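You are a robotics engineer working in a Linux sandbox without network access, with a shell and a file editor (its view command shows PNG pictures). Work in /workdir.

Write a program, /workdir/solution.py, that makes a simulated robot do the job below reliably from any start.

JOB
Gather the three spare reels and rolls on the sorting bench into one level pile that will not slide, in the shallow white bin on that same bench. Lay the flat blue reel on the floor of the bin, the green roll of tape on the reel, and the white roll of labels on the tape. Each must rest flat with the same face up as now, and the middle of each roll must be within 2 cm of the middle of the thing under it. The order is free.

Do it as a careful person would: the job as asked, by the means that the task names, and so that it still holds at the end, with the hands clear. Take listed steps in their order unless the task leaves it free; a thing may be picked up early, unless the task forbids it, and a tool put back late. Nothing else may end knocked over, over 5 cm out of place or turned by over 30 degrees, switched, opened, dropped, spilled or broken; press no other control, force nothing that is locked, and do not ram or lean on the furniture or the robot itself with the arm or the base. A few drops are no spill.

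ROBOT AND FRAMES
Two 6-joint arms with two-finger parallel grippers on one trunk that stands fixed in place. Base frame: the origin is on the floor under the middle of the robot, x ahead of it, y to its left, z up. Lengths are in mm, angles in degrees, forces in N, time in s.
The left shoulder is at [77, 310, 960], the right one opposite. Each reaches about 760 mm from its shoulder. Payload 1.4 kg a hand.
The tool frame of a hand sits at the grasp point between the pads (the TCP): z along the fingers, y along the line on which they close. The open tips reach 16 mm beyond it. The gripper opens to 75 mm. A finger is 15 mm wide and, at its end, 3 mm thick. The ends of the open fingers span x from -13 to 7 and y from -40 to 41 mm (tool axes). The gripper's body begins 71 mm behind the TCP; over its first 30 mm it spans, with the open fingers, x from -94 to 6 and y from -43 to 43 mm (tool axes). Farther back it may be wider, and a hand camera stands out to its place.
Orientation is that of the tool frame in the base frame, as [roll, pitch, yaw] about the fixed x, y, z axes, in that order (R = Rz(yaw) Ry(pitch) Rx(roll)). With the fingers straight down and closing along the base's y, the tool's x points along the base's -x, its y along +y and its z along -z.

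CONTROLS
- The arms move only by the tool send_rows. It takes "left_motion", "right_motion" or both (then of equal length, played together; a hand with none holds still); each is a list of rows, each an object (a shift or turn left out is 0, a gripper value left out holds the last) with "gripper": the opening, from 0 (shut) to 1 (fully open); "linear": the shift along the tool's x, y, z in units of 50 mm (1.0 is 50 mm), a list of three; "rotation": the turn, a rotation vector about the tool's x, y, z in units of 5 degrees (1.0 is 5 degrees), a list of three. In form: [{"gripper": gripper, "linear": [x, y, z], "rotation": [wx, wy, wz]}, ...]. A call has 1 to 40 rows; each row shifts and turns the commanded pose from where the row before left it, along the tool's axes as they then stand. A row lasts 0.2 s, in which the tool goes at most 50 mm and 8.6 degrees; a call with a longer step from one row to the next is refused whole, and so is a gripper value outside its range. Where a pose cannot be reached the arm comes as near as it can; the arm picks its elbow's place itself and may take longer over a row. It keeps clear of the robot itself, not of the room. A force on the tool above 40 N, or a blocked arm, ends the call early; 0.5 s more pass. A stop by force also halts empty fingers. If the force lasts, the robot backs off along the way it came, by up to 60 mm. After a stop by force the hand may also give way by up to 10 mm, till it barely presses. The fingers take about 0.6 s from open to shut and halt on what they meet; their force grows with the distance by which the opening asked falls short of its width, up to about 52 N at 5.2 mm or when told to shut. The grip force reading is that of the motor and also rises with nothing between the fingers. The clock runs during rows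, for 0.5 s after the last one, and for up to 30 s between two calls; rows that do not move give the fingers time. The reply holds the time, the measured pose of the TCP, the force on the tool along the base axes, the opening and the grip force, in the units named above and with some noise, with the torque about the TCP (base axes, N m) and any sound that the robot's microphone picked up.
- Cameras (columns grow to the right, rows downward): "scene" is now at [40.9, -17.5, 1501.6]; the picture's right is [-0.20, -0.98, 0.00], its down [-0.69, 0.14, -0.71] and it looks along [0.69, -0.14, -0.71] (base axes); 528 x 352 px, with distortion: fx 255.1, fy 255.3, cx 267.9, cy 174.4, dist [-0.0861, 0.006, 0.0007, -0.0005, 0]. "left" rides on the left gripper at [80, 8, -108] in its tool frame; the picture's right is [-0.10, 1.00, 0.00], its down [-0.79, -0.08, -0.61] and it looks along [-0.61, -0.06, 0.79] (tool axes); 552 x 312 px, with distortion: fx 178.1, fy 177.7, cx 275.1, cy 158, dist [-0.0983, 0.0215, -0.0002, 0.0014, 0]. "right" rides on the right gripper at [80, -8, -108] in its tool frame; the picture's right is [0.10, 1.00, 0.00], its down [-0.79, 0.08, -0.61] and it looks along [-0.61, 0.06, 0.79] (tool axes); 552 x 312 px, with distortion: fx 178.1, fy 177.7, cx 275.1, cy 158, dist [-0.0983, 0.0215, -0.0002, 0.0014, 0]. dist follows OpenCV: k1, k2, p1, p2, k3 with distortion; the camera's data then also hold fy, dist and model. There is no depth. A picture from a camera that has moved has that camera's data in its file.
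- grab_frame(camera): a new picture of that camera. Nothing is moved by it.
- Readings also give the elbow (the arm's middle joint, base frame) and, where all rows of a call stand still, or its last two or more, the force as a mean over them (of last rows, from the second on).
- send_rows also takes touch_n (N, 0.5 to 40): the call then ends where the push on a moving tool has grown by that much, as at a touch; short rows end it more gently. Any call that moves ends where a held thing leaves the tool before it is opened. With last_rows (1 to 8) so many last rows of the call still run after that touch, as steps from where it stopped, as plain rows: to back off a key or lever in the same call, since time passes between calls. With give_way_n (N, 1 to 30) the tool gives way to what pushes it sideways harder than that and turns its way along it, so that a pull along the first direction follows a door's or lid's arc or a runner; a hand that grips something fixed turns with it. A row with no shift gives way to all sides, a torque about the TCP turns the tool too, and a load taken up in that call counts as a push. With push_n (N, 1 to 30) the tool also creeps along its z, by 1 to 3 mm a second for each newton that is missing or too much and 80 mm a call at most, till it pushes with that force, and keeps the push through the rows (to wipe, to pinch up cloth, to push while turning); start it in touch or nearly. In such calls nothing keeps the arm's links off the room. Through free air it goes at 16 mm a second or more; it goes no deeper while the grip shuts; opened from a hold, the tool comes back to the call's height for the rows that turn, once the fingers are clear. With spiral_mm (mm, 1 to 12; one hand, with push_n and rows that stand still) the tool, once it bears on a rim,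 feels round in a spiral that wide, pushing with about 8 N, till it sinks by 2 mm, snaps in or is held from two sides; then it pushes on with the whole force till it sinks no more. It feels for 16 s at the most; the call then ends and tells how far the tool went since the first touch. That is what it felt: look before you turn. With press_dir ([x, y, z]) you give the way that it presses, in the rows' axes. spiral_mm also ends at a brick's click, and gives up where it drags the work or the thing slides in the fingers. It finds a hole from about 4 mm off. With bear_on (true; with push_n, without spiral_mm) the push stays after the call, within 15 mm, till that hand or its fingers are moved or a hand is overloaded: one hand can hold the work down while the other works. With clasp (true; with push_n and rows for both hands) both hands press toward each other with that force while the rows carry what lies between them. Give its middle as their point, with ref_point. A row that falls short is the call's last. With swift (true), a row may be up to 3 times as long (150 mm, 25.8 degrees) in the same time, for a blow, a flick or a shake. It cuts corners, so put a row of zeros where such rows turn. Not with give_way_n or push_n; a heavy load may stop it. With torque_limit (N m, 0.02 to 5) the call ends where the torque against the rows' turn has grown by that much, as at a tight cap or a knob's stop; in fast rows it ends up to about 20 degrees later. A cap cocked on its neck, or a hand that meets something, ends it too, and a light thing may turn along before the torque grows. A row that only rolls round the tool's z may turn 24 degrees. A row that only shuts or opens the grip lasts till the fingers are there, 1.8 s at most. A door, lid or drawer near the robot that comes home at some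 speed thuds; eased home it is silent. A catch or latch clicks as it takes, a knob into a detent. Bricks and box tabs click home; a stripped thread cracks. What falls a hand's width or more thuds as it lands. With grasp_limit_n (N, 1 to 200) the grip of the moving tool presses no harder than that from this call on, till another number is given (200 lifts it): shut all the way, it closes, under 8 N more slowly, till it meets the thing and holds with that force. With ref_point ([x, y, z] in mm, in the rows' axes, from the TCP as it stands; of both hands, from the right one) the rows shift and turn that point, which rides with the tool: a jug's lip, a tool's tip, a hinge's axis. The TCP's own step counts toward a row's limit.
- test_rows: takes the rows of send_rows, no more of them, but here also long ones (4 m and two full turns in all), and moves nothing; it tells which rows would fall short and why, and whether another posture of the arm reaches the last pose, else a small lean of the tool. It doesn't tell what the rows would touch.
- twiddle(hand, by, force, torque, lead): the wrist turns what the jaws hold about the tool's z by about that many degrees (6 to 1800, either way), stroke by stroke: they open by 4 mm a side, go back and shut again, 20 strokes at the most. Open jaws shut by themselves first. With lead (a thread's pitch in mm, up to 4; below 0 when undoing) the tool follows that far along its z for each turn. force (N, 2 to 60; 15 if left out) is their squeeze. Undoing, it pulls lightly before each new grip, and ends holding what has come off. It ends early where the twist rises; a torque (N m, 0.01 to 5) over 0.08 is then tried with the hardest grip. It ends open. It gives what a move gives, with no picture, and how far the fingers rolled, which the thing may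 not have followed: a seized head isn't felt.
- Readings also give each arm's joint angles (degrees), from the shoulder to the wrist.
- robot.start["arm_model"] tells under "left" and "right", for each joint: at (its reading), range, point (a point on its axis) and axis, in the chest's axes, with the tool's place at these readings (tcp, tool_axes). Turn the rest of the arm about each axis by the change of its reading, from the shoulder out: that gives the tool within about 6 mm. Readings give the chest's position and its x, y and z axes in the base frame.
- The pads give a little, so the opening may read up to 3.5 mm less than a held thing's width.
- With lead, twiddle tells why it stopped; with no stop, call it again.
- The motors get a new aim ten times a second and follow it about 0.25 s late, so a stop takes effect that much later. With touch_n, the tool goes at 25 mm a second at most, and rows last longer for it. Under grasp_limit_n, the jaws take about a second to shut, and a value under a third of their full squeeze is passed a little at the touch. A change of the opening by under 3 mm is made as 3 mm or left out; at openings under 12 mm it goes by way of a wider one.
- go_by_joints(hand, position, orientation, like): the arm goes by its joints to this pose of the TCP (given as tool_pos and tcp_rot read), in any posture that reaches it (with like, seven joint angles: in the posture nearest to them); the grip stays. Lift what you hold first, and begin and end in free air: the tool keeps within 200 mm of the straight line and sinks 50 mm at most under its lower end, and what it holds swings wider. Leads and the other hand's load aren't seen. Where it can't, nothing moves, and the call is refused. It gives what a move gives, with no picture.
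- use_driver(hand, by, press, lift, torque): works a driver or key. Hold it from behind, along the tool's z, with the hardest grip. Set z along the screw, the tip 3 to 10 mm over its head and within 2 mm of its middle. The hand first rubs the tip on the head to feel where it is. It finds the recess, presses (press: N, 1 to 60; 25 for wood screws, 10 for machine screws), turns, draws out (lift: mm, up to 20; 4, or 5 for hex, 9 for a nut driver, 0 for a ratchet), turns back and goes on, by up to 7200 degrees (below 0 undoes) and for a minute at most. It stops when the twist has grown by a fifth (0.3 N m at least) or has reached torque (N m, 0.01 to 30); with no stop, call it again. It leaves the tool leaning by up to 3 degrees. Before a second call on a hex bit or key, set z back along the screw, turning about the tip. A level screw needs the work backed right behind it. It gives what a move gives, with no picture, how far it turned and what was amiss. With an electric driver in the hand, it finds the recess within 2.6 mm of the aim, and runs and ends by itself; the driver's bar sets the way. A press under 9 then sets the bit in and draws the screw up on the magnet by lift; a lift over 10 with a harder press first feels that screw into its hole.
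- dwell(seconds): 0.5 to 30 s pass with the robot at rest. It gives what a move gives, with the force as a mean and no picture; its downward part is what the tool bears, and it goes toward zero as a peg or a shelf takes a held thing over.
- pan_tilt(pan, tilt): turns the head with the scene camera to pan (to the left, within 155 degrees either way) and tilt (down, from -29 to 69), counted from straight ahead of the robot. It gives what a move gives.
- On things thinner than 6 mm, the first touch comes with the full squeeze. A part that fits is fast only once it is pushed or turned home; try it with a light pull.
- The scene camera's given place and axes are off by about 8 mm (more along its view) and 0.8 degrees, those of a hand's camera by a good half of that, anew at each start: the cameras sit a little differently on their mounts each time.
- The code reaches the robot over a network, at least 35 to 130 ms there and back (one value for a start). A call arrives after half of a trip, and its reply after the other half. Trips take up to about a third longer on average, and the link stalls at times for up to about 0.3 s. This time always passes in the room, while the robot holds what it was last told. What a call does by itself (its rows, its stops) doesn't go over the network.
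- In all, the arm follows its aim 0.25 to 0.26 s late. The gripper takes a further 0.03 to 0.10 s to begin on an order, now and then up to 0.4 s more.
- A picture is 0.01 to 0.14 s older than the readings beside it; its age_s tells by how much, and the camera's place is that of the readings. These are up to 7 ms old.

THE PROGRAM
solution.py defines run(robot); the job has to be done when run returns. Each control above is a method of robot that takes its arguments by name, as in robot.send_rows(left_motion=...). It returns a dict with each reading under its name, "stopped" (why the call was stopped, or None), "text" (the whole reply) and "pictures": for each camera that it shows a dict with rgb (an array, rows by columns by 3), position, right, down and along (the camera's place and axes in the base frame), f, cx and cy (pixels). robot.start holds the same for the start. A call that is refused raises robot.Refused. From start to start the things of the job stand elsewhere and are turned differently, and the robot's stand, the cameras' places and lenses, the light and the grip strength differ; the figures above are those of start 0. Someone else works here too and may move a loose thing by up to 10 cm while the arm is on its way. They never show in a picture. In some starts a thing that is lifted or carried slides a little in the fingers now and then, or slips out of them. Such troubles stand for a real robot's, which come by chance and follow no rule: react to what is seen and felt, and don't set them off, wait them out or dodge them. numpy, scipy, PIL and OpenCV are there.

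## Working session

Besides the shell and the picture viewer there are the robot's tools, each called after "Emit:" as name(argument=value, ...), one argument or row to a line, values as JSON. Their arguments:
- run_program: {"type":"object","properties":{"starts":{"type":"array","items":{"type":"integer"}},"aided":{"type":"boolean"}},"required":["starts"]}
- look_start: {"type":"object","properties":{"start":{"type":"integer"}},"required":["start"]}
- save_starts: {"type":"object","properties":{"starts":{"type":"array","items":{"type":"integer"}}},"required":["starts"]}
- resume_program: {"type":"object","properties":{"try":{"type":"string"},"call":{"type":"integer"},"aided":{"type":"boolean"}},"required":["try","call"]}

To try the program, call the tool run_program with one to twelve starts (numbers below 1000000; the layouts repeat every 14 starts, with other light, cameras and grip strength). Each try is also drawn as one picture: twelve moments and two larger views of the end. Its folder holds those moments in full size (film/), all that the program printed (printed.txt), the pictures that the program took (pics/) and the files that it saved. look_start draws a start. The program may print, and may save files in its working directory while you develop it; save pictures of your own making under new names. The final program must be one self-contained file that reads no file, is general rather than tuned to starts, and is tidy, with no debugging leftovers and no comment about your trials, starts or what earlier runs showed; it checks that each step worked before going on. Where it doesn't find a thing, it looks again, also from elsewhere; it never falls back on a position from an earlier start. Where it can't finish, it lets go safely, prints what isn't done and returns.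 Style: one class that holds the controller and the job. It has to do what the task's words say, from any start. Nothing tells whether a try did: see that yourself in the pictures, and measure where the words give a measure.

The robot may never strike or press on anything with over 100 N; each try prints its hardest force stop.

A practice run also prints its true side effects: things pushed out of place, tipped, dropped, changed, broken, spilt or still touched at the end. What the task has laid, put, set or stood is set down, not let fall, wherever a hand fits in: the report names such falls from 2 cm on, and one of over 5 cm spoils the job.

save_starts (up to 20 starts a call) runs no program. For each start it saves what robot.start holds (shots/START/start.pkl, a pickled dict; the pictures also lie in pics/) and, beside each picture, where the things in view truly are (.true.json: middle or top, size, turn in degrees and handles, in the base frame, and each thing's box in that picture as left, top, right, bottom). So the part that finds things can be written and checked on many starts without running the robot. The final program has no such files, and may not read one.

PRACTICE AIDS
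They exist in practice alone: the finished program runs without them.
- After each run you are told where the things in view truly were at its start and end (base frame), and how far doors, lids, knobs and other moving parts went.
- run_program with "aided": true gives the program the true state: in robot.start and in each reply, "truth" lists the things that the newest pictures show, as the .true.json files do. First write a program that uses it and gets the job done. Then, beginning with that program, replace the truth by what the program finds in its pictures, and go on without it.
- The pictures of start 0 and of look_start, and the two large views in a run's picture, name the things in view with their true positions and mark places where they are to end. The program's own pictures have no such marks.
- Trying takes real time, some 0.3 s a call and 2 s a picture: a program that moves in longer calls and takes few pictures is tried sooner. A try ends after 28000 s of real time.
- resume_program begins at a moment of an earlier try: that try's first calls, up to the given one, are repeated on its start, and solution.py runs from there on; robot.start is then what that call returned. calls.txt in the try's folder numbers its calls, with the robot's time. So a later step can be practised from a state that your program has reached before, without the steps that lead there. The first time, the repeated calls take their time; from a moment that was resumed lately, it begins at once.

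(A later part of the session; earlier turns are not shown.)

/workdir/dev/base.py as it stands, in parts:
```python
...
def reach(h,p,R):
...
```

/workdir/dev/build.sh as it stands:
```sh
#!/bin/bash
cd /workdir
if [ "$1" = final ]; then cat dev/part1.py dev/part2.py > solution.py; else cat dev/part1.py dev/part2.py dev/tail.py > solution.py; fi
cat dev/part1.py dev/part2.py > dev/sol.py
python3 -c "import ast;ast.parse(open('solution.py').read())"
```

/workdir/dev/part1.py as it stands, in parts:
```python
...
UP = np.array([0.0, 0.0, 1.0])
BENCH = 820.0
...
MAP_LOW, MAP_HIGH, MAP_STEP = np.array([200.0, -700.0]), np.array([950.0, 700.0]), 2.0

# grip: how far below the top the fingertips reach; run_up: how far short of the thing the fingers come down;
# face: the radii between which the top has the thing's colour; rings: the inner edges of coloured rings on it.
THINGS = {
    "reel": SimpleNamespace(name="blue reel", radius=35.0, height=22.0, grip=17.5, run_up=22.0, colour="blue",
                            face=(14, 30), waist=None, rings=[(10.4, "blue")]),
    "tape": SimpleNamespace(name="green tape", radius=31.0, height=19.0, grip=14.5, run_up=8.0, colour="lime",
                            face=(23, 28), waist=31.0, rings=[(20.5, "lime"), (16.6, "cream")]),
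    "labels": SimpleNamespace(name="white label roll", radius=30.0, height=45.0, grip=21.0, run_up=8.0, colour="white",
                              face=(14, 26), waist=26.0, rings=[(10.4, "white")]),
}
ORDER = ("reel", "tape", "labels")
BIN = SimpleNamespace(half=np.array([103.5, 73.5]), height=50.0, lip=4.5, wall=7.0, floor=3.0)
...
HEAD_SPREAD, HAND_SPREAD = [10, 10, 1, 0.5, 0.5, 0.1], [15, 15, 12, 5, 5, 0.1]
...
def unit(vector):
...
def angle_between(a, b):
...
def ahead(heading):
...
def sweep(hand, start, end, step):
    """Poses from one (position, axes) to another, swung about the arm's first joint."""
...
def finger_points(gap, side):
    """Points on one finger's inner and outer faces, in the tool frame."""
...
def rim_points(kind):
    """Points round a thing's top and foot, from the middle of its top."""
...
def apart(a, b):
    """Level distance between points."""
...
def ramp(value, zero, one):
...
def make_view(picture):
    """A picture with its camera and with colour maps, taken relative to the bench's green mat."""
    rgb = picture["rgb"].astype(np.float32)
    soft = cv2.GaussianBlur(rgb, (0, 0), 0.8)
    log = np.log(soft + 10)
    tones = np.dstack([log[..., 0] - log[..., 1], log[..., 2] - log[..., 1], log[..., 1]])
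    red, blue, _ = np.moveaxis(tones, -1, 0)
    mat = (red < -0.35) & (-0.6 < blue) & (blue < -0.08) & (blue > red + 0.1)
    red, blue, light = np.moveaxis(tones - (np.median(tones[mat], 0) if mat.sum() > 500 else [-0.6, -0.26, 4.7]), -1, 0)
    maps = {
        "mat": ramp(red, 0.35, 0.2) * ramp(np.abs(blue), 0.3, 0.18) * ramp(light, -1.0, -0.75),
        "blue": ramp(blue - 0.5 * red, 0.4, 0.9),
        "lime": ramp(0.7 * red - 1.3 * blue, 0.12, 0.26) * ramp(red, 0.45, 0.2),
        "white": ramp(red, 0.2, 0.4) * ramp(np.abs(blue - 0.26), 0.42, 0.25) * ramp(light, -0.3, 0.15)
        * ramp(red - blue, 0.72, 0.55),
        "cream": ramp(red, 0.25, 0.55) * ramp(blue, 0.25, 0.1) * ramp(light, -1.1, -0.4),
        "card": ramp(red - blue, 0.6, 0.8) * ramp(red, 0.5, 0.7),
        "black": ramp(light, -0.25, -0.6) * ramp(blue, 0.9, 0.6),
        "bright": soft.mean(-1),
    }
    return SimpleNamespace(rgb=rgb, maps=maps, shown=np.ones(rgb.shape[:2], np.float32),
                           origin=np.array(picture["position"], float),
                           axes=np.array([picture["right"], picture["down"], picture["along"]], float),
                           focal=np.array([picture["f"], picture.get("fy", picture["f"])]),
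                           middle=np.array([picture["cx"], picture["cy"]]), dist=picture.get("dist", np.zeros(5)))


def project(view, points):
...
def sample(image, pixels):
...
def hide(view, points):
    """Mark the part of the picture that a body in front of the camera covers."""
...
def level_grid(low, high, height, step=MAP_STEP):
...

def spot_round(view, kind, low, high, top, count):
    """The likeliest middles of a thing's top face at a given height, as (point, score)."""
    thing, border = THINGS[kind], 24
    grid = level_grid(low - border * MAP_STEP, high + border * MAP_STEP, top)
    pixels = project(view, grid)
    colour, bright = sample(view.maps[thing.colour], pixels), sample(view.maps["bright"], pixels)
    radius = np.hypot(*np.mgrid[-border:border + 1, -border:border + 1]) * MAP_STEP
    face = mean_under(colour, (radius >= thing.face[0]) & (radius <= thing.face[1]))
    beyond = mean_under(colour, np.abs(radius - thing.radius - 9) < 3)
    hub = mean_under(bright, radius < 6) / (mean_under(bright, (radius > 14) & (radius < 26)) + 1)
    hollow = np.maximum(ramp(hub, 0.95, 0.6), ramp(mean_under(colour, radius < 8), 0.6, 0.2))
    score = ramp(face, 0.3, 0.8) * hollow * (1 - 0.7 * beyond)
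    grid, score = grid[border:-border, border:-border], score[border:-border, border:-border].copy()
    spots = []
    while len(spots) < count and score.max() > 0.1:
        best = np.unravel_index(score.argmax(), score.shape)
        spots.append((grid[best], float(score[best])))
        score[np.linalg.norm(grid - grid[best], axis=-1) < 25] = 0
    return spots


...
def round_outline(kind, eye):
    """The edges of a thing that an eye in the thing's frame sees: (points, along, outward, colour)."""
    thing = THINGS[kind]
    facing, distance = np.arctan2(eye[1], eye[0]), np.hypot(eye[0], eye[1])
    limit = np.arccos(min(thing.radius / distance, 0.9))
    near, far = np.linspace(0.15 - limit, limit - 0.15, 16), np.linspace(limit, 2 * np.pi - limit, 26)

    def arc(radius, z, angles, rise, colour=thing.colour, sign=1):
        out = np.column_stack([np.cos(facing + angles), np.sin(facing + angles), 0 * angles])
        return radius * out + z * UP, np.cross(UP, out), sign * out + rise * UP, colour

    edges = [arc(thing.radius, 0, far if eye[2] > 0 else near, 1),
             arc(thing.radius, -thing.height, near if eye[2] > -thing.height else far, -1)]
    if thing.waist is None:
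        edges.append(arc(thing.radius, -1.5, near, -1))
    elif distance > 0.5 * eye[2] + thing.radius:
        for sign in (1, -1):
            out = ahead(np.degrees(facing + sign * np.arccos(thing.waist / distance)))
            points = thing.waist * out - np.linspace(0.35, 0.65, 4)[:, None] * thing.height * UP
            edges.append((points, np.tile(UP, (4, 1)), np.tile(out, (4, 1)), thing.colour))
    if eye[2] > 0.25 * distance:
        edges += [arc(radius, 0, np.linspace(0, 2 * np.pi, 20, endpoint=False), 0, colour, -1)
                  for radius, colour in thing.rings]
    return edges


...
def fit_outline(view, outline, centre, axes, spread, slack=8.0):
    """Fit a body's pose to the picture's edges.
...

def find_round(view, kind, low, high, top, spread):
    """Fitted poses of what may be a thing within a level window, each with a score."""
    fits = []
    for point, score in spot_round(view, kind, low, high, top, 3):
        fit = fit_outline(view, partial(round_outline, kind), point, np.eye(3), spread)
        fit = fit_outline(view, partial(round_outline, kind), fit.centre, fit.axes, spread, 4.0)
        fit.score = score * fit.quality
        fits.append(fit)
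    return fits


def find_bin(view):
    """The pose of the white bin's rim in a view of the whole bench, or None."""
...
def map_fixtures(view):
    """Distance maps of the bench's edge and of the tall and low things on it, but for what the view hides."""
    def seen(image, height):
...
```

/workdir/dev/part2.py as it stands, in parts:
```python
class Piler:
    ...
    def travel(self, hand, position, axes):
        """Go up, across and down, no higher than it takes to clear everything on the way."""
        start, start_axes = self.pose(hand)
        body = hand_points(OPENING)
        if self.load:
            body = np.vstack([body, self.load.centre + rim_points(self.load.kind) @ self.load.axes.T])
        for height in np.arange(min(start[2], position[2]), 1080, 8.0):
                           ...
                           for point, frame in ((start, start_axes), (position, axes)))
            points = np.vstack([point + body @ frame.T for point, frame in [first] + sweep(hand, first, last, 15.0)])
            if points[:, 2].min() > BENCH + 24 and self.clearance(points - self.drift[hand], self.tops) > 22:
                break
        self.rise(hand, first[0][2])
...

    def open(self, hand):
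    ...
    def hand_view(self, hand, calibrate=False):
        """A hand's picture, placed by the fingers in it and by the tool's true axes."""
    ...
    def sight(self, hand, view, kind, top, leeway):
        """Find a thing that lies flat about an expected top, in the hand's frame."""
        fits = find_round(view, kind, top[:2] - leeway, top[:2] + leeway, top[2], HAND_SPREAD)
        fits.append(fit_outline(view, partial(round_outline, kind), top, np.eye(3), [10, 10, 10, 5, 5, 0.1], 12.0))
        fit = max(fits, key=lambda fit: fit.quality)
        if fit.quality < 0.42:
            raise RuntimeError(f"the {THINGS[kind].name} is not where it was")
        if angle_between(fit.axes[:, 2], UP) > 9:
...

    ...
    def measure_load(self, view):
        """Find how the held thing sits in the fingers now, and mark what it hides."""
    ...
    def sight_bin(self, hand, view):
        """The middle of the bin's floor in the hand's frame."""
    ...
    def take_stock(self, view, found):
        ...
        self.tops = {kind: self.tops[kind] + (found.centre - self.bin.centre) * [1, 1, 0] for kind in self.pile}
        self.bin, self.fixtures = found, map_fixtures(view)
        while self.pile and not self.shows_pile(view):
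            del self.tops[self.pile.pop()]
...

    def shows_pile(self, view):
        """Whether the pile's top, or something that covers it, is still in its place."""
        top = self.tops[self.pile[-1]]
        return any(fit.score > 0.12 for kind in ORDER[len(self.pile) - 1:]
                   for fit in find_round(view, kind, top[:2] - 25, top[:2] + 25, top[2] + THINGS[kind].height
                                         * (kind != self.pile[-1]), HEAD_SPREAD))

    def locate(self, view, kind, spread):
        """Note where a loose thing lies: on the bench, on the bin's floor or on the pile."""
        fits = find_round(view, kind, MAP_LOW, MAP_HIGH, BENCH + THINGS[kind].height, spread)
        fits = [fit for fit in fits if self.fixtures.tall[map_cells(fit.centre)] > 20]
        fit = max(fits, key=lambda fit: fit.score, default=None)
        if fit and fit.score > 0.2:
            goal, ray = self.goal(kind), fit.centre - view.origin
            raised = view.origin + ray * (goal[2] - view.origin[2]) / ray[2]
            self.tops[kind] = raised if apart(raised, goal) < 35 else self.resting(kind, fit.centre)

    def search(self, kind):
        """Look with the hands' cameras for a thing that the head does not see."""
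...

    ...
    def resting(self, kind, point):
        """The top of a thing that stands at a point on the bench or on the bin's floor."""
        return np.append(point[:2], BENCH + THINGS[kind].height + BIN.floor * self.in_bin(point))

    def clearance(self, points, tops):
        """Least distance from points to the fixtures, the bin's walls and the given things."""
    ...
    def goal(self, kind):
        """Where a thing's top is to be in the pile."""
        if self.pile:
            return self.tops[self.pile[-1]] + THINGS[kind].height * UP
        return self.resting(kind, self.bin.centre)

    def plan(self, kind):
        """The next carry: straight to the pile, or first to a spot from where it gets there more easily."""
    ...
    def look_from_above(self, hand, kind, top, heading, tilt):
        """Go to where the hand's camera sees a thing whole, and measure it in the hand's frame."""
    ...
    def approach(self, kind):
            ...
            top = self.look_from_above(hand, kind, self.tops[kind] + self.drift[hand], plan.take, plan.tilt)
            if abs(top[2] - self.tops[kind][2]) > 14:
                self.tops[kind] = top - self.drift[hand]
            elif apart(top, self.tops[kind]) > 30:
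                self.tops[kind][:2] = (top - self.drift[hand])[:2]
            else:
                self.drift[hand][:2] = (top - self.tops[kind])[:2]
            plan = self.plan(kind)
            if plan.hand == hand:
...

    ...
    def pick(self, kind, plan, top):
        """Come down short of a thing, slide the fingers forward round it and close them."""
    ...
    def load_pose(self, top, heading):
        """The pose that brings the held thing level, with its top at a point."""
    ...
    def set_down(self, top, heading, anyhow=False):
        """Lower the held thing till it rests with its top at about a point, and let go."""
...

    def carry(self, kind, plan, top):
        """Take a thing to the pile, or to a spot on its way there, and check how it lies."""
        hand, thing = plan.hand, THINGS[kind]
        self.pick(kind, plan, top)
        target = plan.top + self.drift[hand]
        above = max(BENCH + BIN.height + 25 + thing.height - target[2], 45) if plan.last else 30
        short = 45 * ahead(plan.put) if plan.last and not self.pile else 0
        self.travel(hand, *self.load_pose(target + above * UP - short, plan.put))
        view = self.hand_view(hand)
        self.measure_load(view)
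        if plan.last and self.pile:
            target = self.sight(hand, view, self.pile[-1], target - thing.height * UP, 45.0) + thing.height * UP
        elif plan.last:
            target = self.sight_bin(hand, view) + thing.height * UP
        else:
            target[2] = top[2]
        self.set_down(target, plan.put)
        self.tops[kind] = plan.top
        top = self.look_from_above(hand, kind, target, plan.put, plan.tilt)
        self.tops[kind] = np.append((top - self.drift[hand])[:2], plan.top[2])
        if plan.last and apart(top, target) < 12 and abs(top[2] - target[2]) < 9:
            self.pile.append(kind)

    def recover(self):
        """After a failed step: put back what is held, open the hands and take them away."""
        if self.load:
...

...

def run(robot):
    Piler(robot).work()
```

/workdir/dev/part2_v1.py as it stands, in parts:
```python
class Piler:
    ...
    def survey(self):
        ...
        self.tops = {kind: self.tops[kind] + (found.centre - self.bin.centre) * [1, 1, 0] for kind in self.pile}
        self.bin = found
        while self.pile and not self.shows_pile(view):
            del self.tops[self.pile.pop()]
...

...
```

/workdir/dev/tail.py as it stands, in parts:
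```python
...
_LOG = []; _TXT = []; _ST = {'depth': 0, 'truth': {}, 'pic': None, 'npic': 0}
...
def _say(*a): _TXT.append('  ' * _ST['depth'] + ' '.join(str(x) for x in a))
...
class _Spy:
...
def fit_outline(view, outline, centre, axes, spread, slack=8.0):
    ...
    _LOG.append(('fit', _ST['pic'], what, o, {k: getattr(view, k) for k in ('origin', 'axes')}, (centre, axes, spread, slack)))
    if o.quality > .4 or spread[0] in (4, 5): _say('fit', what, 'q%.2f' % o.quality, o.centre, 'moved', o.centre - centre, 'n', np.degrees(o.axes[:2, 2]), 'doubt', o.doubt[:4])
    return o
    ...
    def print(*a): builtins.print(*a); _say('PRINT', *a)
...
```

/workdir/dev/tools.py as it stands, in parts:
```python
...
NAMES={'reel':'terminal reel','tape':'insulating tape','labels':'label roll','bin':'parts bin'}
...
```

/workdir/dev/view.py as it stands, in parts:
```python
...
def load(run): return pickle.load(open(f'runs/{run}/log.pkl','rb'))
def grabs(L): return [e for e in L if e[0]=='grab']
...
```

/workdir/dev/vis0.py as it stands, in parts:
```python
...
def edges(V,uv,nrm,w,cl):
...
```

View /tmp/h1.png

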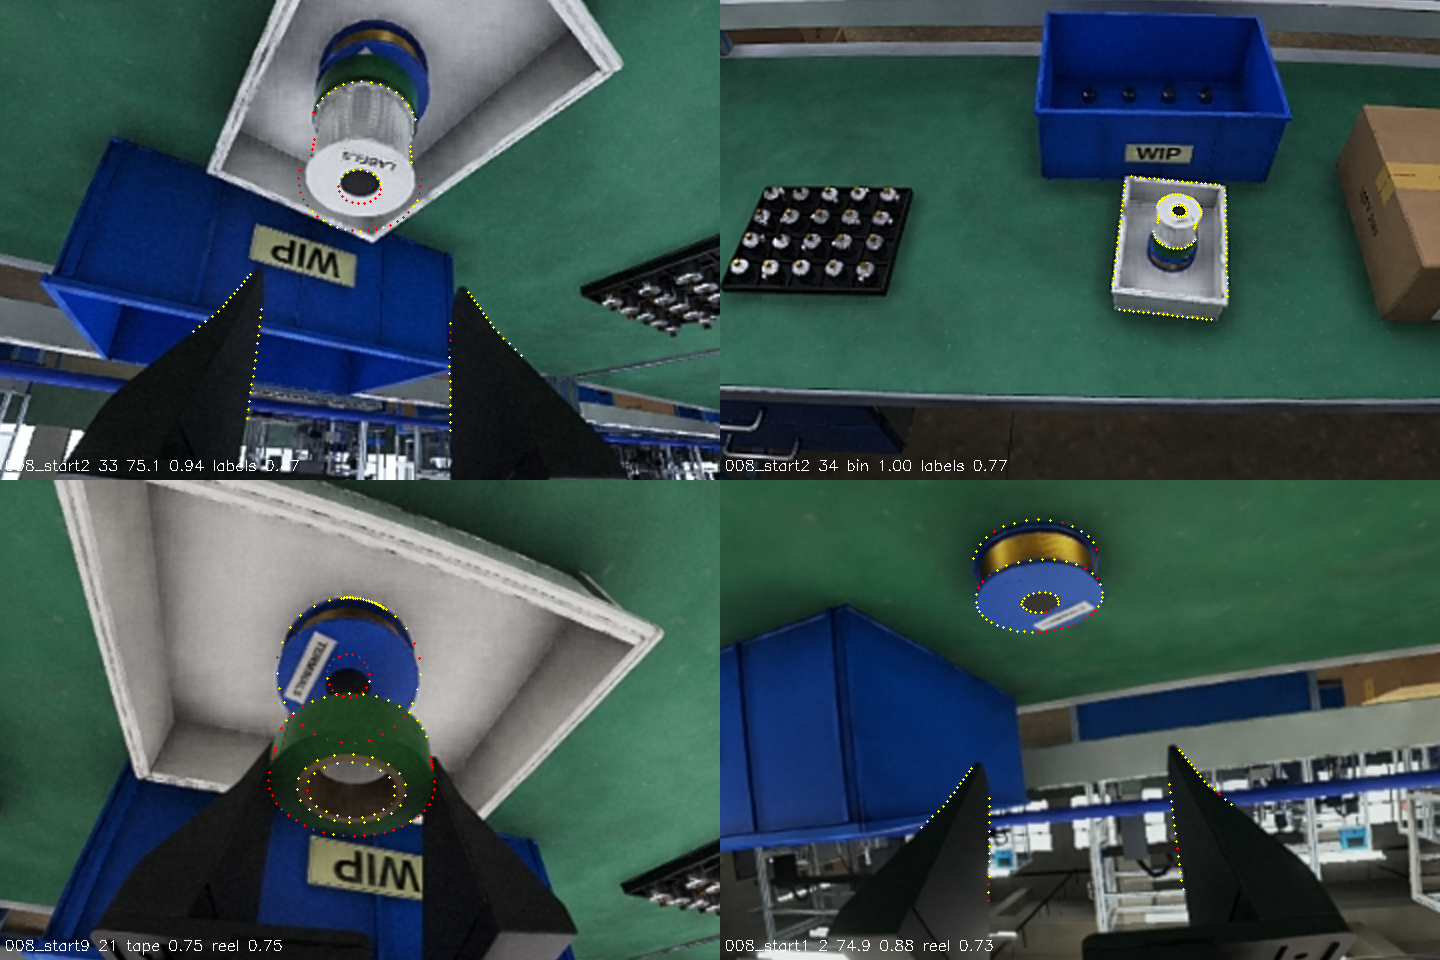

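View /tmp/h.png

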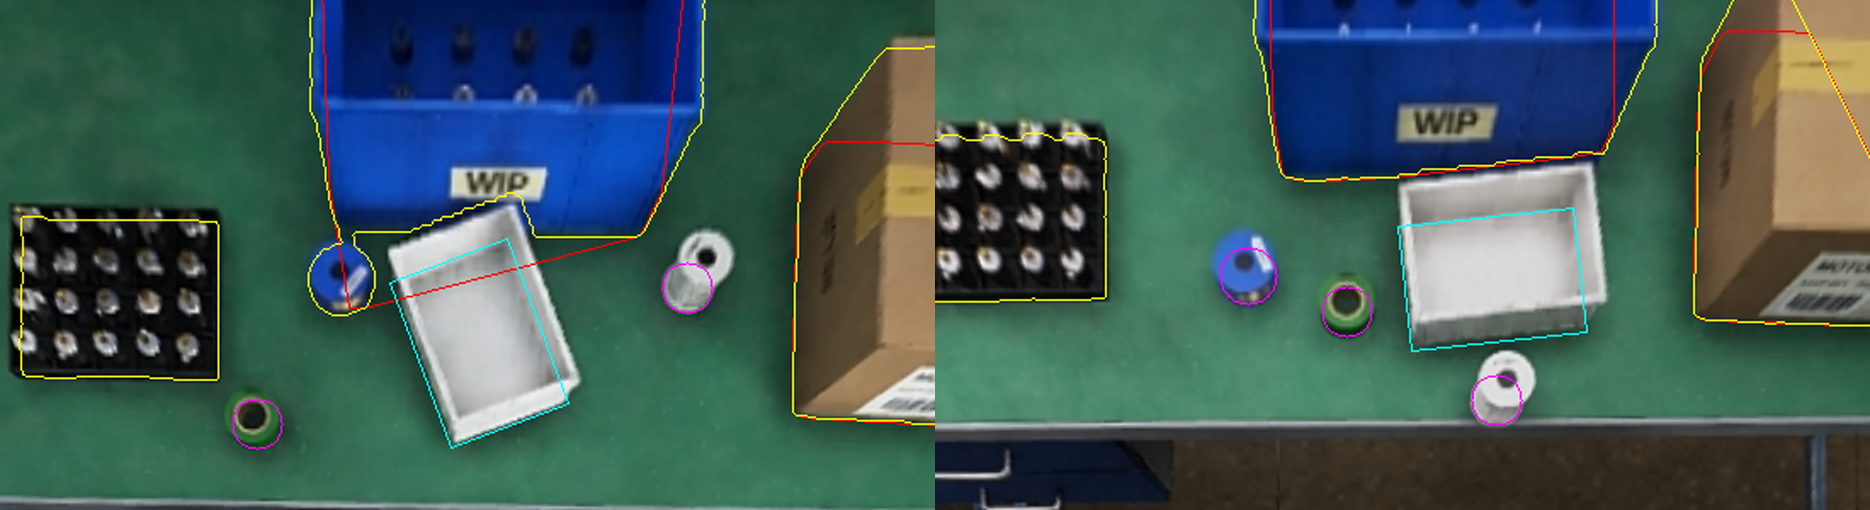

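```bash
cd /workdir && python3 - <<'E'
p='dev/part1.py'; s=open(p).read()
def rep(a,b):
    global s
    assert s.count(a)==1,(s.count(a),a)
    s=s.replace(a,b)
rep('''def find_round(view, kind, low, high, top, spread):
    """Fitted poses of what may be a thing within a level window, each with a score."""
    fits = []
    for point, score in spot_round(view, kind, low, high, top, 3):
        fit = fit_outline(view, partial(round_outline, kind), point, np.eye(3), spread)
        fit = fit_outline(view, partial(round_outline, kind), fit.centre, fit.axes, spread, 4.0)
        fit.score = score * fit.quality
        fits.append(fit)
    return fits
''','''def scan_outline(view, edges, points, count):
    """Those of many points where an unturned outline lies best on the picture's edges."""
    support = np.zeros(len(points))
    for line, _, outward, colour in edges:
        pixels = project(view, points[:, None] + line[::2])
        across = 2 * unit(project(view, points.mean(0) + line[::2] + outward[::2]) - project(view, points.mean(0) + line[::2]))
        inside, outside = (sample(view.maps[colour], pixels + way) for way in (-across, across))
        contrast = np.linalg.norm(sample(view.rgb, pixels - across) - sample(view.rgb, pixels + across), axis=-1)
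        support += np.sum(sample(view.shown, pixels) * (inside - outside + inside * ramp(contrast, 8, 40)), 1)
    return peaks(points, support, 7.0, count)


def find_near(view, kind, top, leeway):
    """The best fit of a thing that lies about flat, within some distance of an expected top."""
    outline = partial(round_outline, kind)
    rays = level_grid(top - leeway, top + leeway, top[2], 2.5).reshape(-1, 3) - view.origin
    points = np.vstack([view.origin + rays * (1 + rise / rays[0, 2]) for rise in range(-15, 16, 5)])
    fits = [fit_outline(view, outline, point, np.eye(3), HAND_SPREAD, 3.0)
            for point in scan_outline(view, outline(view.origin - top), points, 4)]
    return max(fits, key=lambda fit: fit.quality - angle_between(fit.axes[:, 2], UP) / 100)


def find_far(view, kind, low, high, height, spread):
    """Good fits of a thing whose top is at a given height, anywhere in a level window."""
    outline = partial(round_outline, kind)
    fits = [fit_outline(view, outline, point, np.eye(3), spread) for point in spot_round(view, kind, low, high, height, 5)]
    fits = [fit_outline(view, outline, fit.centre, fit.axes, spread, 4.0) for fit in fits]
    return [fit for fit in fits if fit.quality > THINGS[kind].likeness]
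''')
rep('''    grid, score = grid[border:-border, border:-border], score[border:-border, border:-border].copy()
    spots = []
    while len(spots) < count and score.max() > 0.1:
        best = np.unravel_index(score.argmax(), score.shape)
        spots.append((grid[best], float(score[best])))
        score[np.linalg.norm(grid - grid[best], axis=-1) < 25] = 0
    return spots
''','''    likely = np.pad(score[border:-border, border:-border] > 0.1, border)
    return peaks(grid[likely], score[likely], 25.0, count)
''')
rep('''"""The likeliest middles of a thing's top face at a given height, as (point, score)."""''','''"""The likeliest middles of a thing's top face at a given height."""''')
rep('''def spot_round(view''','''def peaks(points, scores, spacing, count):
    """The best-scored points, some distance apart."""
    found = []
    while len(found) < count and len(points):
        found.append(points[scores.argmax()])
        far = np.linalg.norm(points - found[-1], axis=1) > spacing
        points, scores = points[far], scores[far]
    return found


def spot_round(view''')
rep('face=(14, 30), waist=None, rings=[(10.4, "blue")])','face=(14, 30), waist=None, rings=[(10.4, "blue")], likeness=0.4)')
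rep('(16.6, "cream")])','(16.6, "cream")], likeness=0.35)')
rep('rings=[(10.4, "white")])','rings=[(10.4, "white")], likeness=0.6)')
open(p,'w').write(s)
E
dev/build.sh; cat > dev/t15.py <<'E'
"""re-run every sight of the logs with find_near"""
from tools import *; from sol import *
import glob,sys,time,sol
def sights(run):
    L=load(run); G={e[5]:e for e in grabs(L)}; load_fit={}
    for e in L:
        if e[0]!='fit': continue
        _,pic,what,o,cam,(centre,axes,spread,slack)=e[:6]
        if list(spread)==[5,5,5,6,6,0.1]: load_fit[pic]=(what,o)
        if list(spread)==[10,10,10,5,5,0.1]:
            g=G[pic]; hand=g[1]; V=make_view(g[2]['pictures'][hand]); rd=g[3]
            R=Rotation.from_euler('xyz',rd[hand+'_tcp_rot'],degrees=True).as_matrix(); P=np.array(rd[hand+'_tool_pos'])
            for s in (1,-1): hide(V,P+finger_points(rd[hand+'_finger_gap'],s)@R.T)
            V.origin,V.axes=cam['origin'],cam['axes']
            if pic in load_fit: k,lo=load_fit[pic]; hide(V,lo.centre+rim_points(k)@lo.axes.T)
            old=max([f[3] for f in L if f[0]=='fit' and f[1]==pic and f[2]==what and f[5][2][0]>=10],key=lambda f:f.quality)
            yield pic,what,V,centre,old,g[4].get(NAMES[what]),pic in load_fit
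if __name__=='__main__':
  Q=[];TT=[]
  for d in sorted(glob.glob('runs/00[6-8]*/log.pkl')):
    run=d.split('/')[1]; seen=set()
    for pic,kind,V,centre,old,tr,loaded in sights(run):
        key=(kind,tuple(np.round(centre/8)),tuple(np.round(V.origin/15)))
        if key in seen: continue
        seen.add(key)
        t=time.time(); f=find_near(V,kind,centre,45.0); TT.append(time.time()-t)
        tilt=angle_between(f.axes[:,2],UP); Q.append((f.quality,old.quality))
        if np.linalg.norm(f.centre-old.centre)>2.5 or f.quality<.62 or tilt>6: print(run,pic,kind,'L' if loaded else ' ','new q%.2f t%.1f'%(f.quality,tilt),f.centre,'old q%.2f t%.1f'%(old.quality,angle_between(old.axes[:,2],UP)),old.centre,'true',tr and tr['centre'])
  print(len(Q),np.mean(Q,0).round(3).tolist(),np.mean(TT))
E
python3 dev/t15.py
```

```text
006_start0 3 reel   new q0.91 t2.4 [542.4 205.1 835.2] old q0.10 t2.4 [598.8 219.9 824.3] true [540.0, 202.0, 831.0]
008_start2 33 labels   new q0.76 t0.2 [ 550.8 -119.7  906.9] old q0.47 t11.3 [ 532.2 -127.6  928.4] true [550.0, -116.0, 887.0]
008_start2 35 labels   new q0.24 t2.2 [ 642.4 -171.8  843.9] old q0.24 t8.1 [ 576.7 -149.   890.9] true [550.0, -116.0, 887.0]
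008_start2 37 labels   new q0.20 t0.2 [ 618.5 -172.3  859.5] old q0.24 t13.8 [ 599.  -177.   858.1] true [550.0, -116.0, 887.0]
008_start2 47 labels   new q0.28 t6.9 [ 633.3 -185.2  850.8] old q0.37 t17.6 [ 582.2 -117.6  880. ] true [550.0, -116.0, 887.0]
008_start9 21 reel L new q0.93 t1.8 [ 546.3 -162.1  850. ] old q0.75 t22.6 [ 541.  -163.9  848.6] true [543.0, -165.0, 835.0]
008_start9 28 reel L new q0.89 t2.3 [ 545.9 -162.3  850.2] old q0.78 t22.9 [ 540.4 -164.3  849.4] true [543.0, -165.0, 835.0]
008_start9 42 tape L new q0.48 t2.0 [ 550.7 -165.2  868.9] old q0.48 t3.0 [ 551.2 -165.1  867.9] true [549.0, -167.0, 855.0]
137 [0.863, 0.852] 0.07800860996664005
```

```bash
cd /workdir && python3 dev/show.py 008_start9:42 006_start10:21 006_start0:27,28 2>&1 | tail -1; grep -h -A3 "measure_load" runs/00[678]*/trace.txt | grep -A1 "sight .* tape" | grep fit | cut -c1-100
```

```text
    fit tape q0.73 [ 635.4 -120.   856.4] moved [12.7  5.4 -7.6] n [0.5 0.3] doubt [1.  0.3 0.8 0.7]
    fit tape q0.69 [413.5  53.  869.7] moved [ 2.6 -0.3  5.7] n [ 0.4 -2.8] doubt [1.  0.9 1.2 1.2]
    fit tape q0.74 [ 588.5 -188.4  861. ] moved [ 5.8  1.5 -3. ] n [-0.4  0.5] doubt [0.7 0.2 0.8 0.
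    fit tape q0.84 [434.1 -78.7 865.5] moved [2.3 1.8 1.5] n [-0.8 -1.3] doubt [0.4 0.3 1.  1.4]
    fit tape q0.77 [ 499.3 -110.5  860.5] moved [ 7.5  0.3 -3.5] n [-0.6 -0.8] doubt [0.8 0.2 0.9 0.
    fit tape q0.73 [ 552.3 -114.   871.3] moved [ 1.2 -0.2  7.3] n [0.1 0.1] doubt [0.6 0.3 1.1 1.4]
    fit tape q0.77 [ 547.8 -116.8  864. ] moved [ 2.9  3.3 -0. ] n [-0.2 -0.7] doubt [0.7 0.3 0.8 1.
    fit tape q0.73 [513.5 -36.8 866.3] moved [ 1.2 -0.5  2.3] n [-0.8 -2.8] doubt [0.8 0.6 1.  1.2]
    fit tape q0.48 [ 551.2 -165.1  867.9] moved [1.4 0.9 3.9] n [0.5 2.9] doubt [1.1 0.3 2.5 2.2]
```

View /tmp/h.png

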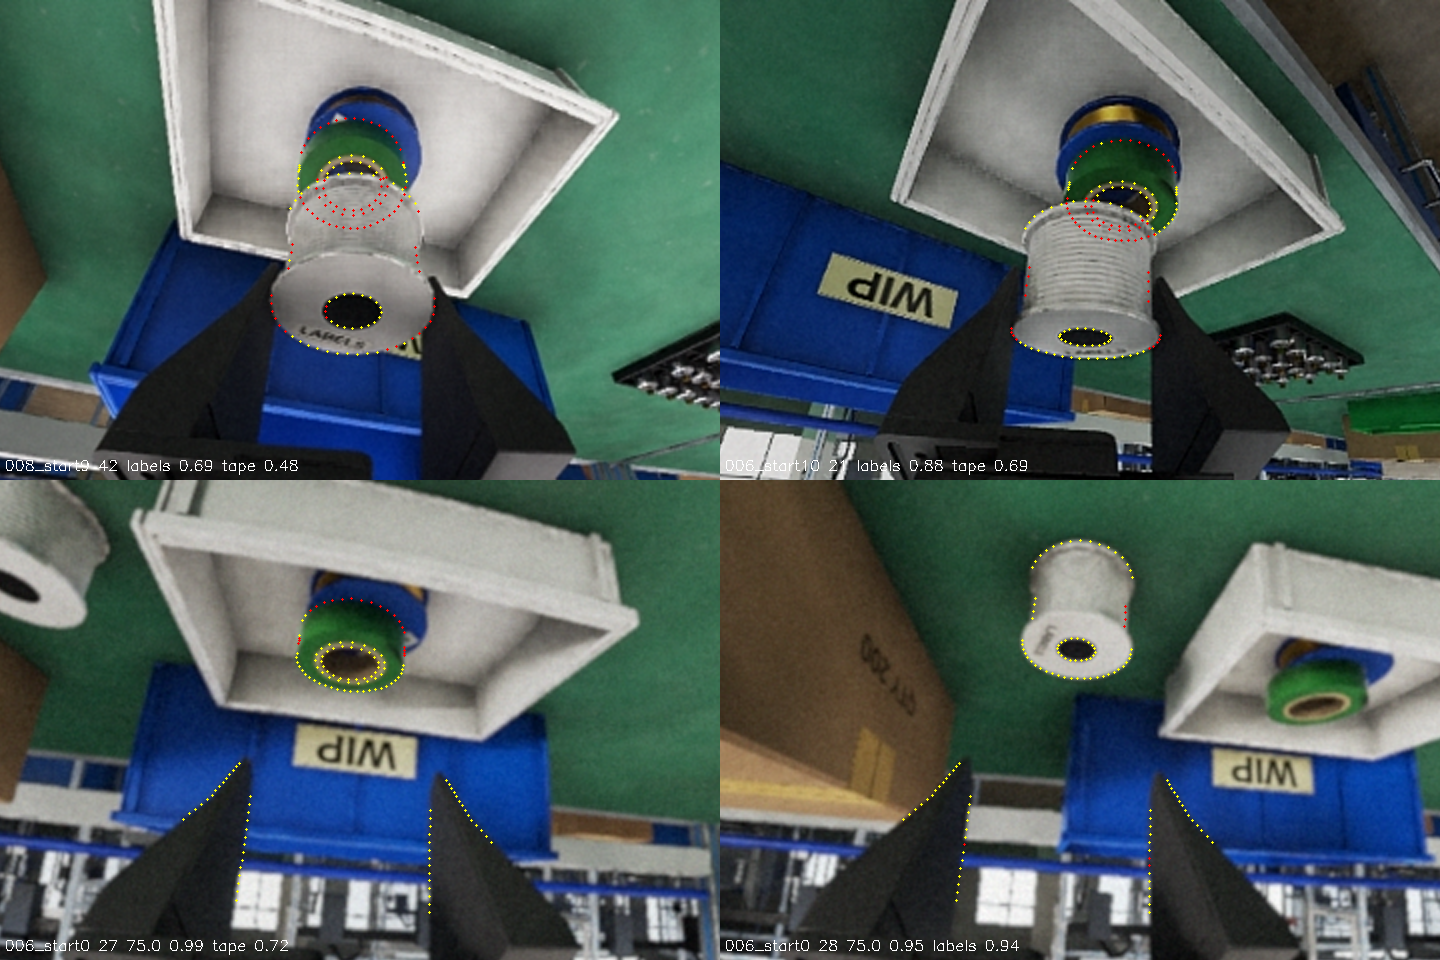

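```bash
cd /workdir && python3 - <<'E'
import sys; sys.path.insert(0,'dev')
from tools import *; from sol import *
for run,pic,(c,r0,r1) in (('008_start9',42,(275,54,76)),('006_start10',21,(295,64,84)),('006_start0',27,(272,54,74))):
    g=[e for e in grabs(load(run)) if e[5]==pic][0]; V=make_view(g[2]['pictures'][g[1]])
    print(run, 'mat',np.median(V.rgb[V.maps['mat']>.9],0))
    for r in range(r0,r1,2): print('  ',r,V.rgb[r,c-1:c+2].mean(0).round(),'lime %.2f blue %.2f'%(V.maps['lime'][r,c],V.maps['blue'][r,c]))
E
```

```text
008_start9 mat [ 75. 133. 105.]
   54 [ 22.  50. 120.] lime 0.00 blue 1.00
   56 [ 21.  48. 117.] lime 0.00 blue 1.00
   58 [ 18.  44. 101.] lime 0.00 blue 1.00
   60 [ 9. 35. 52.] lime 0.00 blue 0.60
   62 [13. 41. 34.] lime 0.00 blue 0.00
   64 [21. 52. 38.] lime 0.00 blue 0.00
   66 [26. 62. 41.] lime 0.00 blue 0.00
   68 [32. 74. 42.] lime 0.69 blue 0.00
   70 [42. 91. 44.] lime 1.00 blue 0.00
   72 [40. 92. 44.] lime 1.00 blue 0.00
   74 [39. 91. 43.] lime 1.00 blue 0.00
006_start10 mat [37. 79. 59.]
   64 [ 6. 27. 74.] lime 0.00 blue 1.00
   66 [ 5. 27. 76.] lime 0.00 blue 1.00
   68 [ 6. 30. 58.] lime 0.00 blue 0.91
   70 [12. 41. 24.] lime 0.00 blue 0.00
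   72 [16. 49. 22.] lime 1.00 blue 0.00
   74 [17. 52. 23.] lime 1.00 blue 0.00
   76 [22. 58. 28.] lime 1.00 blue 0.00
   78 [20. 57. 25.] lime 1.00 blue 0.00
   80 [19. 57. 24.] lime 1.00 blue 0.00
   82 [22. 60. 28.] lime 1.00 blue 0.00
006_start0 mat [54. 98. 72.]
   54 [15. 39. 92.] lime 0.00 blue 1.00
   56 [13. 37. 87.] lime 0.00 blue 1.00
   58 [10. 32. 74.] lime 0.00 blue 1.00
   60 [ 5. 23. 39.] lime 0.00 blue 0.69
   62 [ 9. 28. 21.] lime 0.00 blue 0.00
   64 [ 8. 30. 15.] lime 0.00 blue 0.00
   66 [13. 40. 21.] lime 0.08 blue 0.00
   68 [13. 50. 22.] lime 0.62 blue 0.00
   70 [22. 62. 29.] lime 0.92 blue 0.00
   72 [18. 62. 24.] lime 1.00 blue 0.00
```

```bash
cd /workdir && python3 - <<'E'
p='dev/part1.py'; s=open(p).read()
def rep(a,b):
    global s
    assert s.count(a)==1,(s.count(a),a)
    s=s.replace(a,b)
a=s.index('# grip: how far'); b=s.index('ORDER = ')
s=s[:a]+'''# grip: how far below the top the fingertips reach. run_up: how far short of the thing the fingers come down.
# face: the radii between which the top has the thing's colour. rings: inner edges of coloured rings on the top.
# likeness: the least quality of a fit from afar.
THINGS = {
    "reel": SimpleNamespace(name="blue reel", radius=35.0, height=22.0, waist=None, grip=17.5, run_up=22.0,
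                            colour="blue", foot_colour="blue", face=(14, 30), rings=[(10.4, "blue")], likeness=0.4),
    "tape": SimpleNamespace(name="green tape", radius=31.0, height=19.0, waist=31.0, grip=14.5, run_up=8.0,
                            colour="lime", foot_colour="green", face=(23, 28), rings=[(20.5, "lime"), (16.6, "cream")],
                            likeness=0.35),
    "labels": SimpleNamespace(name="white label roll", radius=30.0, height=45.0, waist=26.0, grip=21.0, run_up=8.0,
                              colour="white", foot_colour="white", face=(14, 26), rings=[(10.4, "white")], likeness=0.6),
}
'''+s[b:]
rep('''        "bright": soft.mean(-1),
    }
''','''        "bright": soft.mean(-1),
    }
    maps["green"] = 0.6 * ramp(red, 0.35, 0.2) * ramp(blue, 0.45, 0.2) + 0.4 * maps["lime"]
''')
rep("near if eye[2] > -thing.height else far, -1)]","near if eye[2] > -thing.height else far, -1, thing.foot_colour)]")
open(p,'w').write(s)

p='dev/part2.py'; s=open(p).read()
rep('''        fits = find_round(view, kind, top[:2] - leeway, top[:2] + leeway, top[2], HAND_SPREAD)
        fits.append(fit_outline(view, partial(round_outline, kind), top, np.eye(3), [10, 10, 10, 5, 5, 0.1], 12.0))
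        fit = max(fits, key=lambda fit: fit.quality)
        if fit.quality < 0.42:''','''        fit = find_near(view, kind, top, leeway)
        if fit.quality < 0.45:''')
rep('''        self.bin, self.fixtures = found, map_fixtures(view)
''','''        self.bin = found
''')
a=s.index('    def shows_pile('); b=s.index('    def search(')
s=s[:a]+'''    def shows_pile(self, view):
        """Whether the pile's top, or something that covers it, is still in its place."""
        top = self.tops[self.pile[-1]]
        return any(find_far(view, kind, top - 25, top + 25, top[2] + THINGS[kind].height * (kind != self.pile[-1]), HEAD_SPREAD)
                   for kind in ORDER[len(self.pile) - 1:])

    def locate(self, view, kind, spread):
        """Note where a loose thing lies: on the pile, on the bin's floor or on the bench."""
        goal = self.goal(kind)
        fits = find_far(view, kind, goal - 30, goal + 30, goal[2], spread)
        fits = fits or find_far(view, kind, MAP_LOW, MAP_HIGH, BENCH + THINGS[kind].height, spread)
        if fits:
            self.tops[kind] = self.resting(kind, max(fits, key=lambda fit: fit.quality).centre)

'''+s[b:]
rep('''        """The top of a thing that stands at a point on the bench or on the bin's floor."""
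''','''        """The top of a thing that stands at a point: on the pile, on the bin's floor or on the bench."""
        if self.pile and apart(point, self.tops[self.pile[-1]]) < 35:
            return np.append(point[:2], self.tops[self.pile[-1]][2] + THINGS[kind].height)
''')
rep('''        if self.pile:
            return self.tops[self.pile[-1]] + THINGS[kind].height * UP
        return self.resting(kind, self.bin.centre)''','''        return self.resting(kind, self.tops[self.pile[-1]] if self.pile else self.bin.centre)''')
rep('''            if abs(top[2] - self.tops[kind][2]) > 14:
                self.tops[kind] = top - self.drift[hand]
            elif apart(top, self.tops[kind]) > 30:
                self.tops[kind][:2] = (top - self.drift[hand])[:2]
            else:
                self.drift[hand][:2] = (top - self.tops[kind])[:2]
''','''            if apart(top, self.tops[kind]) < 30:
                self.drift[hand] = top - self.tops[kind]
            else:
                self.tops[kind] = self.resting(kind, top - self.drift[hand])
''')
rep('''            points = np.vstack([point + body @ frame.T for point, frame in [first] + sweep(hand, first, last, 15.0)])
            if points[:, 2].min() > BENCH + 24 and self.clearance(points - self.drift[hand], self.tops) > 22:
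''','''            way = [first] + sweep(hand, first, last, 15.0)
            points = np.vstack([point - self.drift[hand] + body @ frame.T for point, frame in way])
            if points[:, 2].min() > BENCH + 24 and self.clearance(points, self.tops) > 22:
''')
a=s.index('    def carry(self'); b=s.index('    def recover(')
s=s[:a]+'''    def carry(self, kind, plan, top):
        """Take a thing to the pile, or to a spot on its way there, and check how it lies."""
        hand, rise = plan.hand, THINGS[kind].height * UP
        self.pick(kind, plan, top)
        target = plan.top + self.drift[hand]
        if not plan.last:
            stand_off = 30 * UP
        elif self.pile:
            stand_off = 55 * UP
        else:
            stand_off = (BIN.height + 25) * UP - 45 * ahead(plan.put)
        self.travel(hand, *self.load_pose(target + stand_off, plan.put))
        view = self.hand_view(hand)
        self.measure_load(view)
        if plan.last:
            target = rise + (self.sight(hand, view, self.pile[-1], target - rise, 45.0) if self.pile
                             else self.sight_bin(hand, view))
        self.set_down(target, plan.put, anyhow=not plan.last)
        self.tops[kind] = plan.top
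        top = self.look_from_above(hand, kind, target, plan.put, plan.tilt)
        self.tops[kind] = self.resting(kind, top - self.drift[hand])
        if plan.last and apart(top, target) < 12 and abs(top[2] - target[2]) < 10:
            self.pile.append(kind)

'''+s[b:]
open(p,'w').write(s)
p='dev/tail.py'; s=open(p).read()
rep("def run(robot):","""_near = find_near
def find_near(view, kind, top, leeway):
    _LOG.append(('near', _ST['pic'], kind, top, leeway, view.origin, view.axes, np.packbits(view.shown > .5)))
    global _say
    keep = _say; _say = lambda *a: None
    try: o = _near(view, kind, top, leeway)
    finally: _say = keep
    _say('near', kind, 'q%.2f' % o.quality, o.centre, 'n', np.degrees(o.axes[:2, 2]), 'doubt', o.doubt[:4])
    return o
def run(robot):""")
rep("if o.quality > .4 or spread[0] in (4, 5):","if (o.quality > .4 and (slack != 8 or what == 'bin')) or spread[0] in (4, 5):")
open(p,'w').write(s)
E
dev/build.sh; python3 dev/t15.py; cat > dev/t14.py <<'E'
from tools import *; from sol import *
import glob,sys
keep={k:THINGS[k].likeness for k in ORDER}
for k in ORDER: THINGS[k].likeness=0
for d in sorted(glob.glob(sys.argv[1])):
    run=d.split('/')[1]; L=load(run); G=[e for e in grabs(L) if e[1]=='scene']; seen=set()
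    for g in G:
        key=str([g[4].get(NAMES[k],{}).get('centre') for k in ORDER])+str(np.round(g[2]['pictures']['scene']['along'],1))
        if key in seen: continue
        seen.add(key)
        V=make_view(g[2]['pictures']['scene']); out=[]; b=find_bin(V)
        for kind in ORDER:
            tr=g[4].get(NAMES[kind]); 
            if not tr: continue
            c=np.array(tr['centre']); z=c[2]+THINGS[kind].height/2
            F=find_far(V,kind,MAP_LOW,MAP_HIGH,z,HEAD_SPREAD)
            T=[f.quality for f in F if apart(f.centre,c)<35]; N=[f.quality for f in F if apart(f.centre,c)>=35]
            out.append('%s%s %.2f F %.2f'%(kind,'(in)' if c[2]>820+THINGS[kind].height/2+2 else '    ',max(T,default=0),max(N,default=0)))
        print('%-12s %3d'%(run,g[5]),' | '.join(out),'| bin %.2f err %.0f'%(b.quality,apart(b.centre,np.array(g[4]['parts bin']['centre']))))
E
python3 dev/t14.py 'runs/00[6-8]*/log.pkl'
```

```text
006_start0 3 reel   new q0.91 t2.4 [542.4 205.1 835.2] old q0.10 t2.4 [598.8 219.9 824.3] true [540.0, 202.0, 831.0]
006_start10 21 tape L new q0.91 t1.4 [410.1  49.6 873.9] old q0.69 t2.8 [413.5  53.  869.7] true [412.0, 39.0, 855.0]
008_start2 33 labels   new q0.76 t0.2 [ 550.8 -119.7  906.9] old q0.47 t11.3 [ 532.2 -127.6  928.4] true [550.0, -116.0, 887.0]
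008_start2 35 labels   new q0.24 t2.2 [ 642.4 -171.8  843.9] old q0.24 t8.1 [ 576.7 -149.   890.9] true [550.0, -116.0, 887.0]
008_start2 37 labels   new q0.20 t0.2 [ 618.5 -172.3  859.5] old q0.24 t13.8 [ 599.  -177.   858.1] true [550.0, -116.0, 887.0]
008_start2 47 labels   new q0.28 t6.9 [ 633.3 -185.2  850.8] old q0.37 t17.6 [ 582.2 -117.6  880. ] true [550.0, -116.0, 887.0]
008_start9 21 reel L new q0.93 t1.8 [ 546.3 -162.1  850. ] old q0.75 t22.6 [ 541.  -163.9  848.6] true [543.0, -165.0, 835.0]
008_start9 28 reel L new q0.89 t2.3 [ 545.9 -162.3  850.2] old q0.78 t22.9 [ 540.4 -164.3  849.4] true [543.0, -165.0, 835.0]
137 [0.883, 0.852] 0.08132223143194714
006_start0     1 reel     0.62 F 0.27 | tape     0.53 F 0.00 | labels     1.00 F 0.53 | bin 0.90 err 17
006_start0     4 reel     0.59 F 0.32 | tape     0.53 F 0.00 | labels     1.00 F 0.54 | bin 0.93 err 17
006_start10    1 reel     0.56 F 0.24 | tape     0.66 F 0.00 | labels     1.00 F 0.29 | bin 1.00 err 2
006_start3     1 reel     0.62 F 0.19 | tape     0.87 F 0.00 | labels     0.97 F 0.39 | bin 1.00 err 6
006_start5     1 reel     0.56 F 0.23 | tape     0.60 F 0.00 | labels     0.97 F 0.38 | bin 0.97 err 19
007_start1     1 reel     0.54 F 0.24 | tape     0.48 F 0.00 | labels     1.00 F 0.51 | bin 1.00 err 9
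007_start2     1 reel     0.56 F 0.22 | tape     0.79 F 0.00 | labels     0.99 F 0.38 | bin 1.00 err 7
007_start4     1 reel     0.62 F 0.25 | tape     0.55 F 0.00 | labels     1.00 F 0.41 | bin 1.00 err 6
007_start6     1 reel     0.62 F 0.26 | tape     0.58 F 0.00 | labels     1.00 F 0.45 | bin 1.00 err 4
007_start6    18 reel(in) 0.00 F 0.23 | tape(in) 0.62 F 0.00 | labels     1.00 F 0.44 | bin 1.00 err 4
007_start7     1 reel     0.56 F 0.33 | tape     0.60 F 0.00 | labels     0.99 F 0.47 | bin 1.00 err 8
008_start1     1 reel     0.55 F 0.26 | tape     0.50 F 0.00 | labels     1.00 F 0.43 | bin 1.00 err 9
008_start2     1 reel     0.56 F 0.22 | tape     0.79 F 0.00 | labels     0.99 F 0.38 | bin 1.00 err 7
008_start2    34 reel(in) 0.00 F 0.22 | tape(in) 0.00 F 0.00 | labels(in) 0.00 F 0.46 | bin 1.00 err 7
008_start6     1 reel     0.60 F 0.28 | tape     0.54 F 0.00 | labels     1.00 F 0.38 | bin 1.00 err 4
008_start8     1 reel     0.62 F 0.31 | tape     0.81 F 0.00 | labels     1.00 F 0.38 | bin 0.86 err 8
008_start8     2 reel     0.65 F 0.29 | tape     0.74 F 0.00 | labels     0.99 F 0.41 | bin 0.98 err 12
008_start8     3 reel     0.63 F 0.28 | tape     0.81 F 0.00 | labels     1.00 F 0.39 | bin 0.85 err 6
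008_start8     5 reel     0.60 F 0.23 | tape     0.73 F 0.00 | labels     1.00 F 0.40 | bin 0.85 err 8
008_start9     1 reel     0.60 F 0.26 | tape     0.64 F 0.00 | labels     0.91 F 0.44 | bin 0.93 err 7
008_start9    22 reel(in) 0.55 F 0.26 | tape     0.61 F 0.00 | labels     0.91 F 0.33 | bin 0.91 err 7
008_start9    29 reel(in) 0.55 F 0.26 | tape     0.58 F 0.00 | labels     0.91 F 0.29 | bin 0.89 err 7
```

```bash
cd /workdir && python3 - <<'E'
import sys; sys.path.insert(0,'dev')
from tools import *; from sol import *
for run,pic,kind,top in (('008_start2',34,'labels',[548,-122,909]),('008_start2',36,'labels',[548,-122,909]),('007_start6',18,'tape',[517,-43,864]),('008_start9',22,'reel',[545,-160,845])):
    g=[e for e in grabs(load(run)) if e[5]==pic][0]; V=make_view(g[2]['pictures'][g[1]]); top=np.array(top,float)
    print(run,[ (round(f.quality,2),f.centre) for f in find_far(V,kind,top-30,top+30,top[2],HEAD_SPREAD)], spot_round(V,kind,top-30,top+30,top[2],5))
    for k in ORDER:
        t=top+(THINGS[k].height if ORDER.index(k)>ORDER.index(kind) else 0)*UP; f=find_near(V,k,t,30.); print('   near',k,round(f.quality,2),f.centre,angle_between(f.axes[:,2],UP))
E
```

```text
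008_start2 [(np.float64(0.77), array([ 555.9, -124.9,  909. ]))] [array([ 562., -130.,  909.]), array([ 520., -112.,  909.]), array([576., -94., 909.]), array([ 528., -152.,  909.])]
   near reel 0.13 [ 517.2 -116.   909.4] 0.5891444100686976
   near tape 0.14 [ 528.6 -119.8  899.2] 0.6052121320728839
   near labels 0.77 [ 555.1 -124.9  909.9] 0.8406326807980555
008_start2 [(np.float64(0.77), array([ 555.9, -124.9,  909. ]))] [array([ 562., -130.,  909.]), array([ 520., -112.,  909.]), array([576., -94., 909.]), array([ 528., -152.,  909.])]
   near reel 0.13 [ 517.1 -116.1  909.4] 0.6076826846996584
   near tape 0.14 [ 532.4 -120.1  894.5] 0.6582262463030105
   near labels 0.77 [ 557.7 -125.5  906.8] 0.8290445415906753
007_start6 [(np.float64(0.61), array([518.5, -44.2, 863.7]))] [array([515., -45., 864.])]
   near reel 0.08 [502.5 -41.5 859.7] 0.2643555619318334
   near tape 0.63 [530.2 -45.1 848.7] 1.7544713792043216
   near labels 0.32 [525.  -48.9 906.1] 0.4694769670012636
008_start9 [(np.float64(0.55), array([ 547.8, -159.3,  844.9]))] [array([ 547., -156.,  845.])]
   near reel 0.56 [ 554.6 -161.2  836.5] 0.7511532068481267
   near tape 0.06 [ 577.8 -156.9  846.8] 0.24855992708726118
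   near labels 0.29 [ 554.4 -162.2  907.6] 3.513366694938937
```

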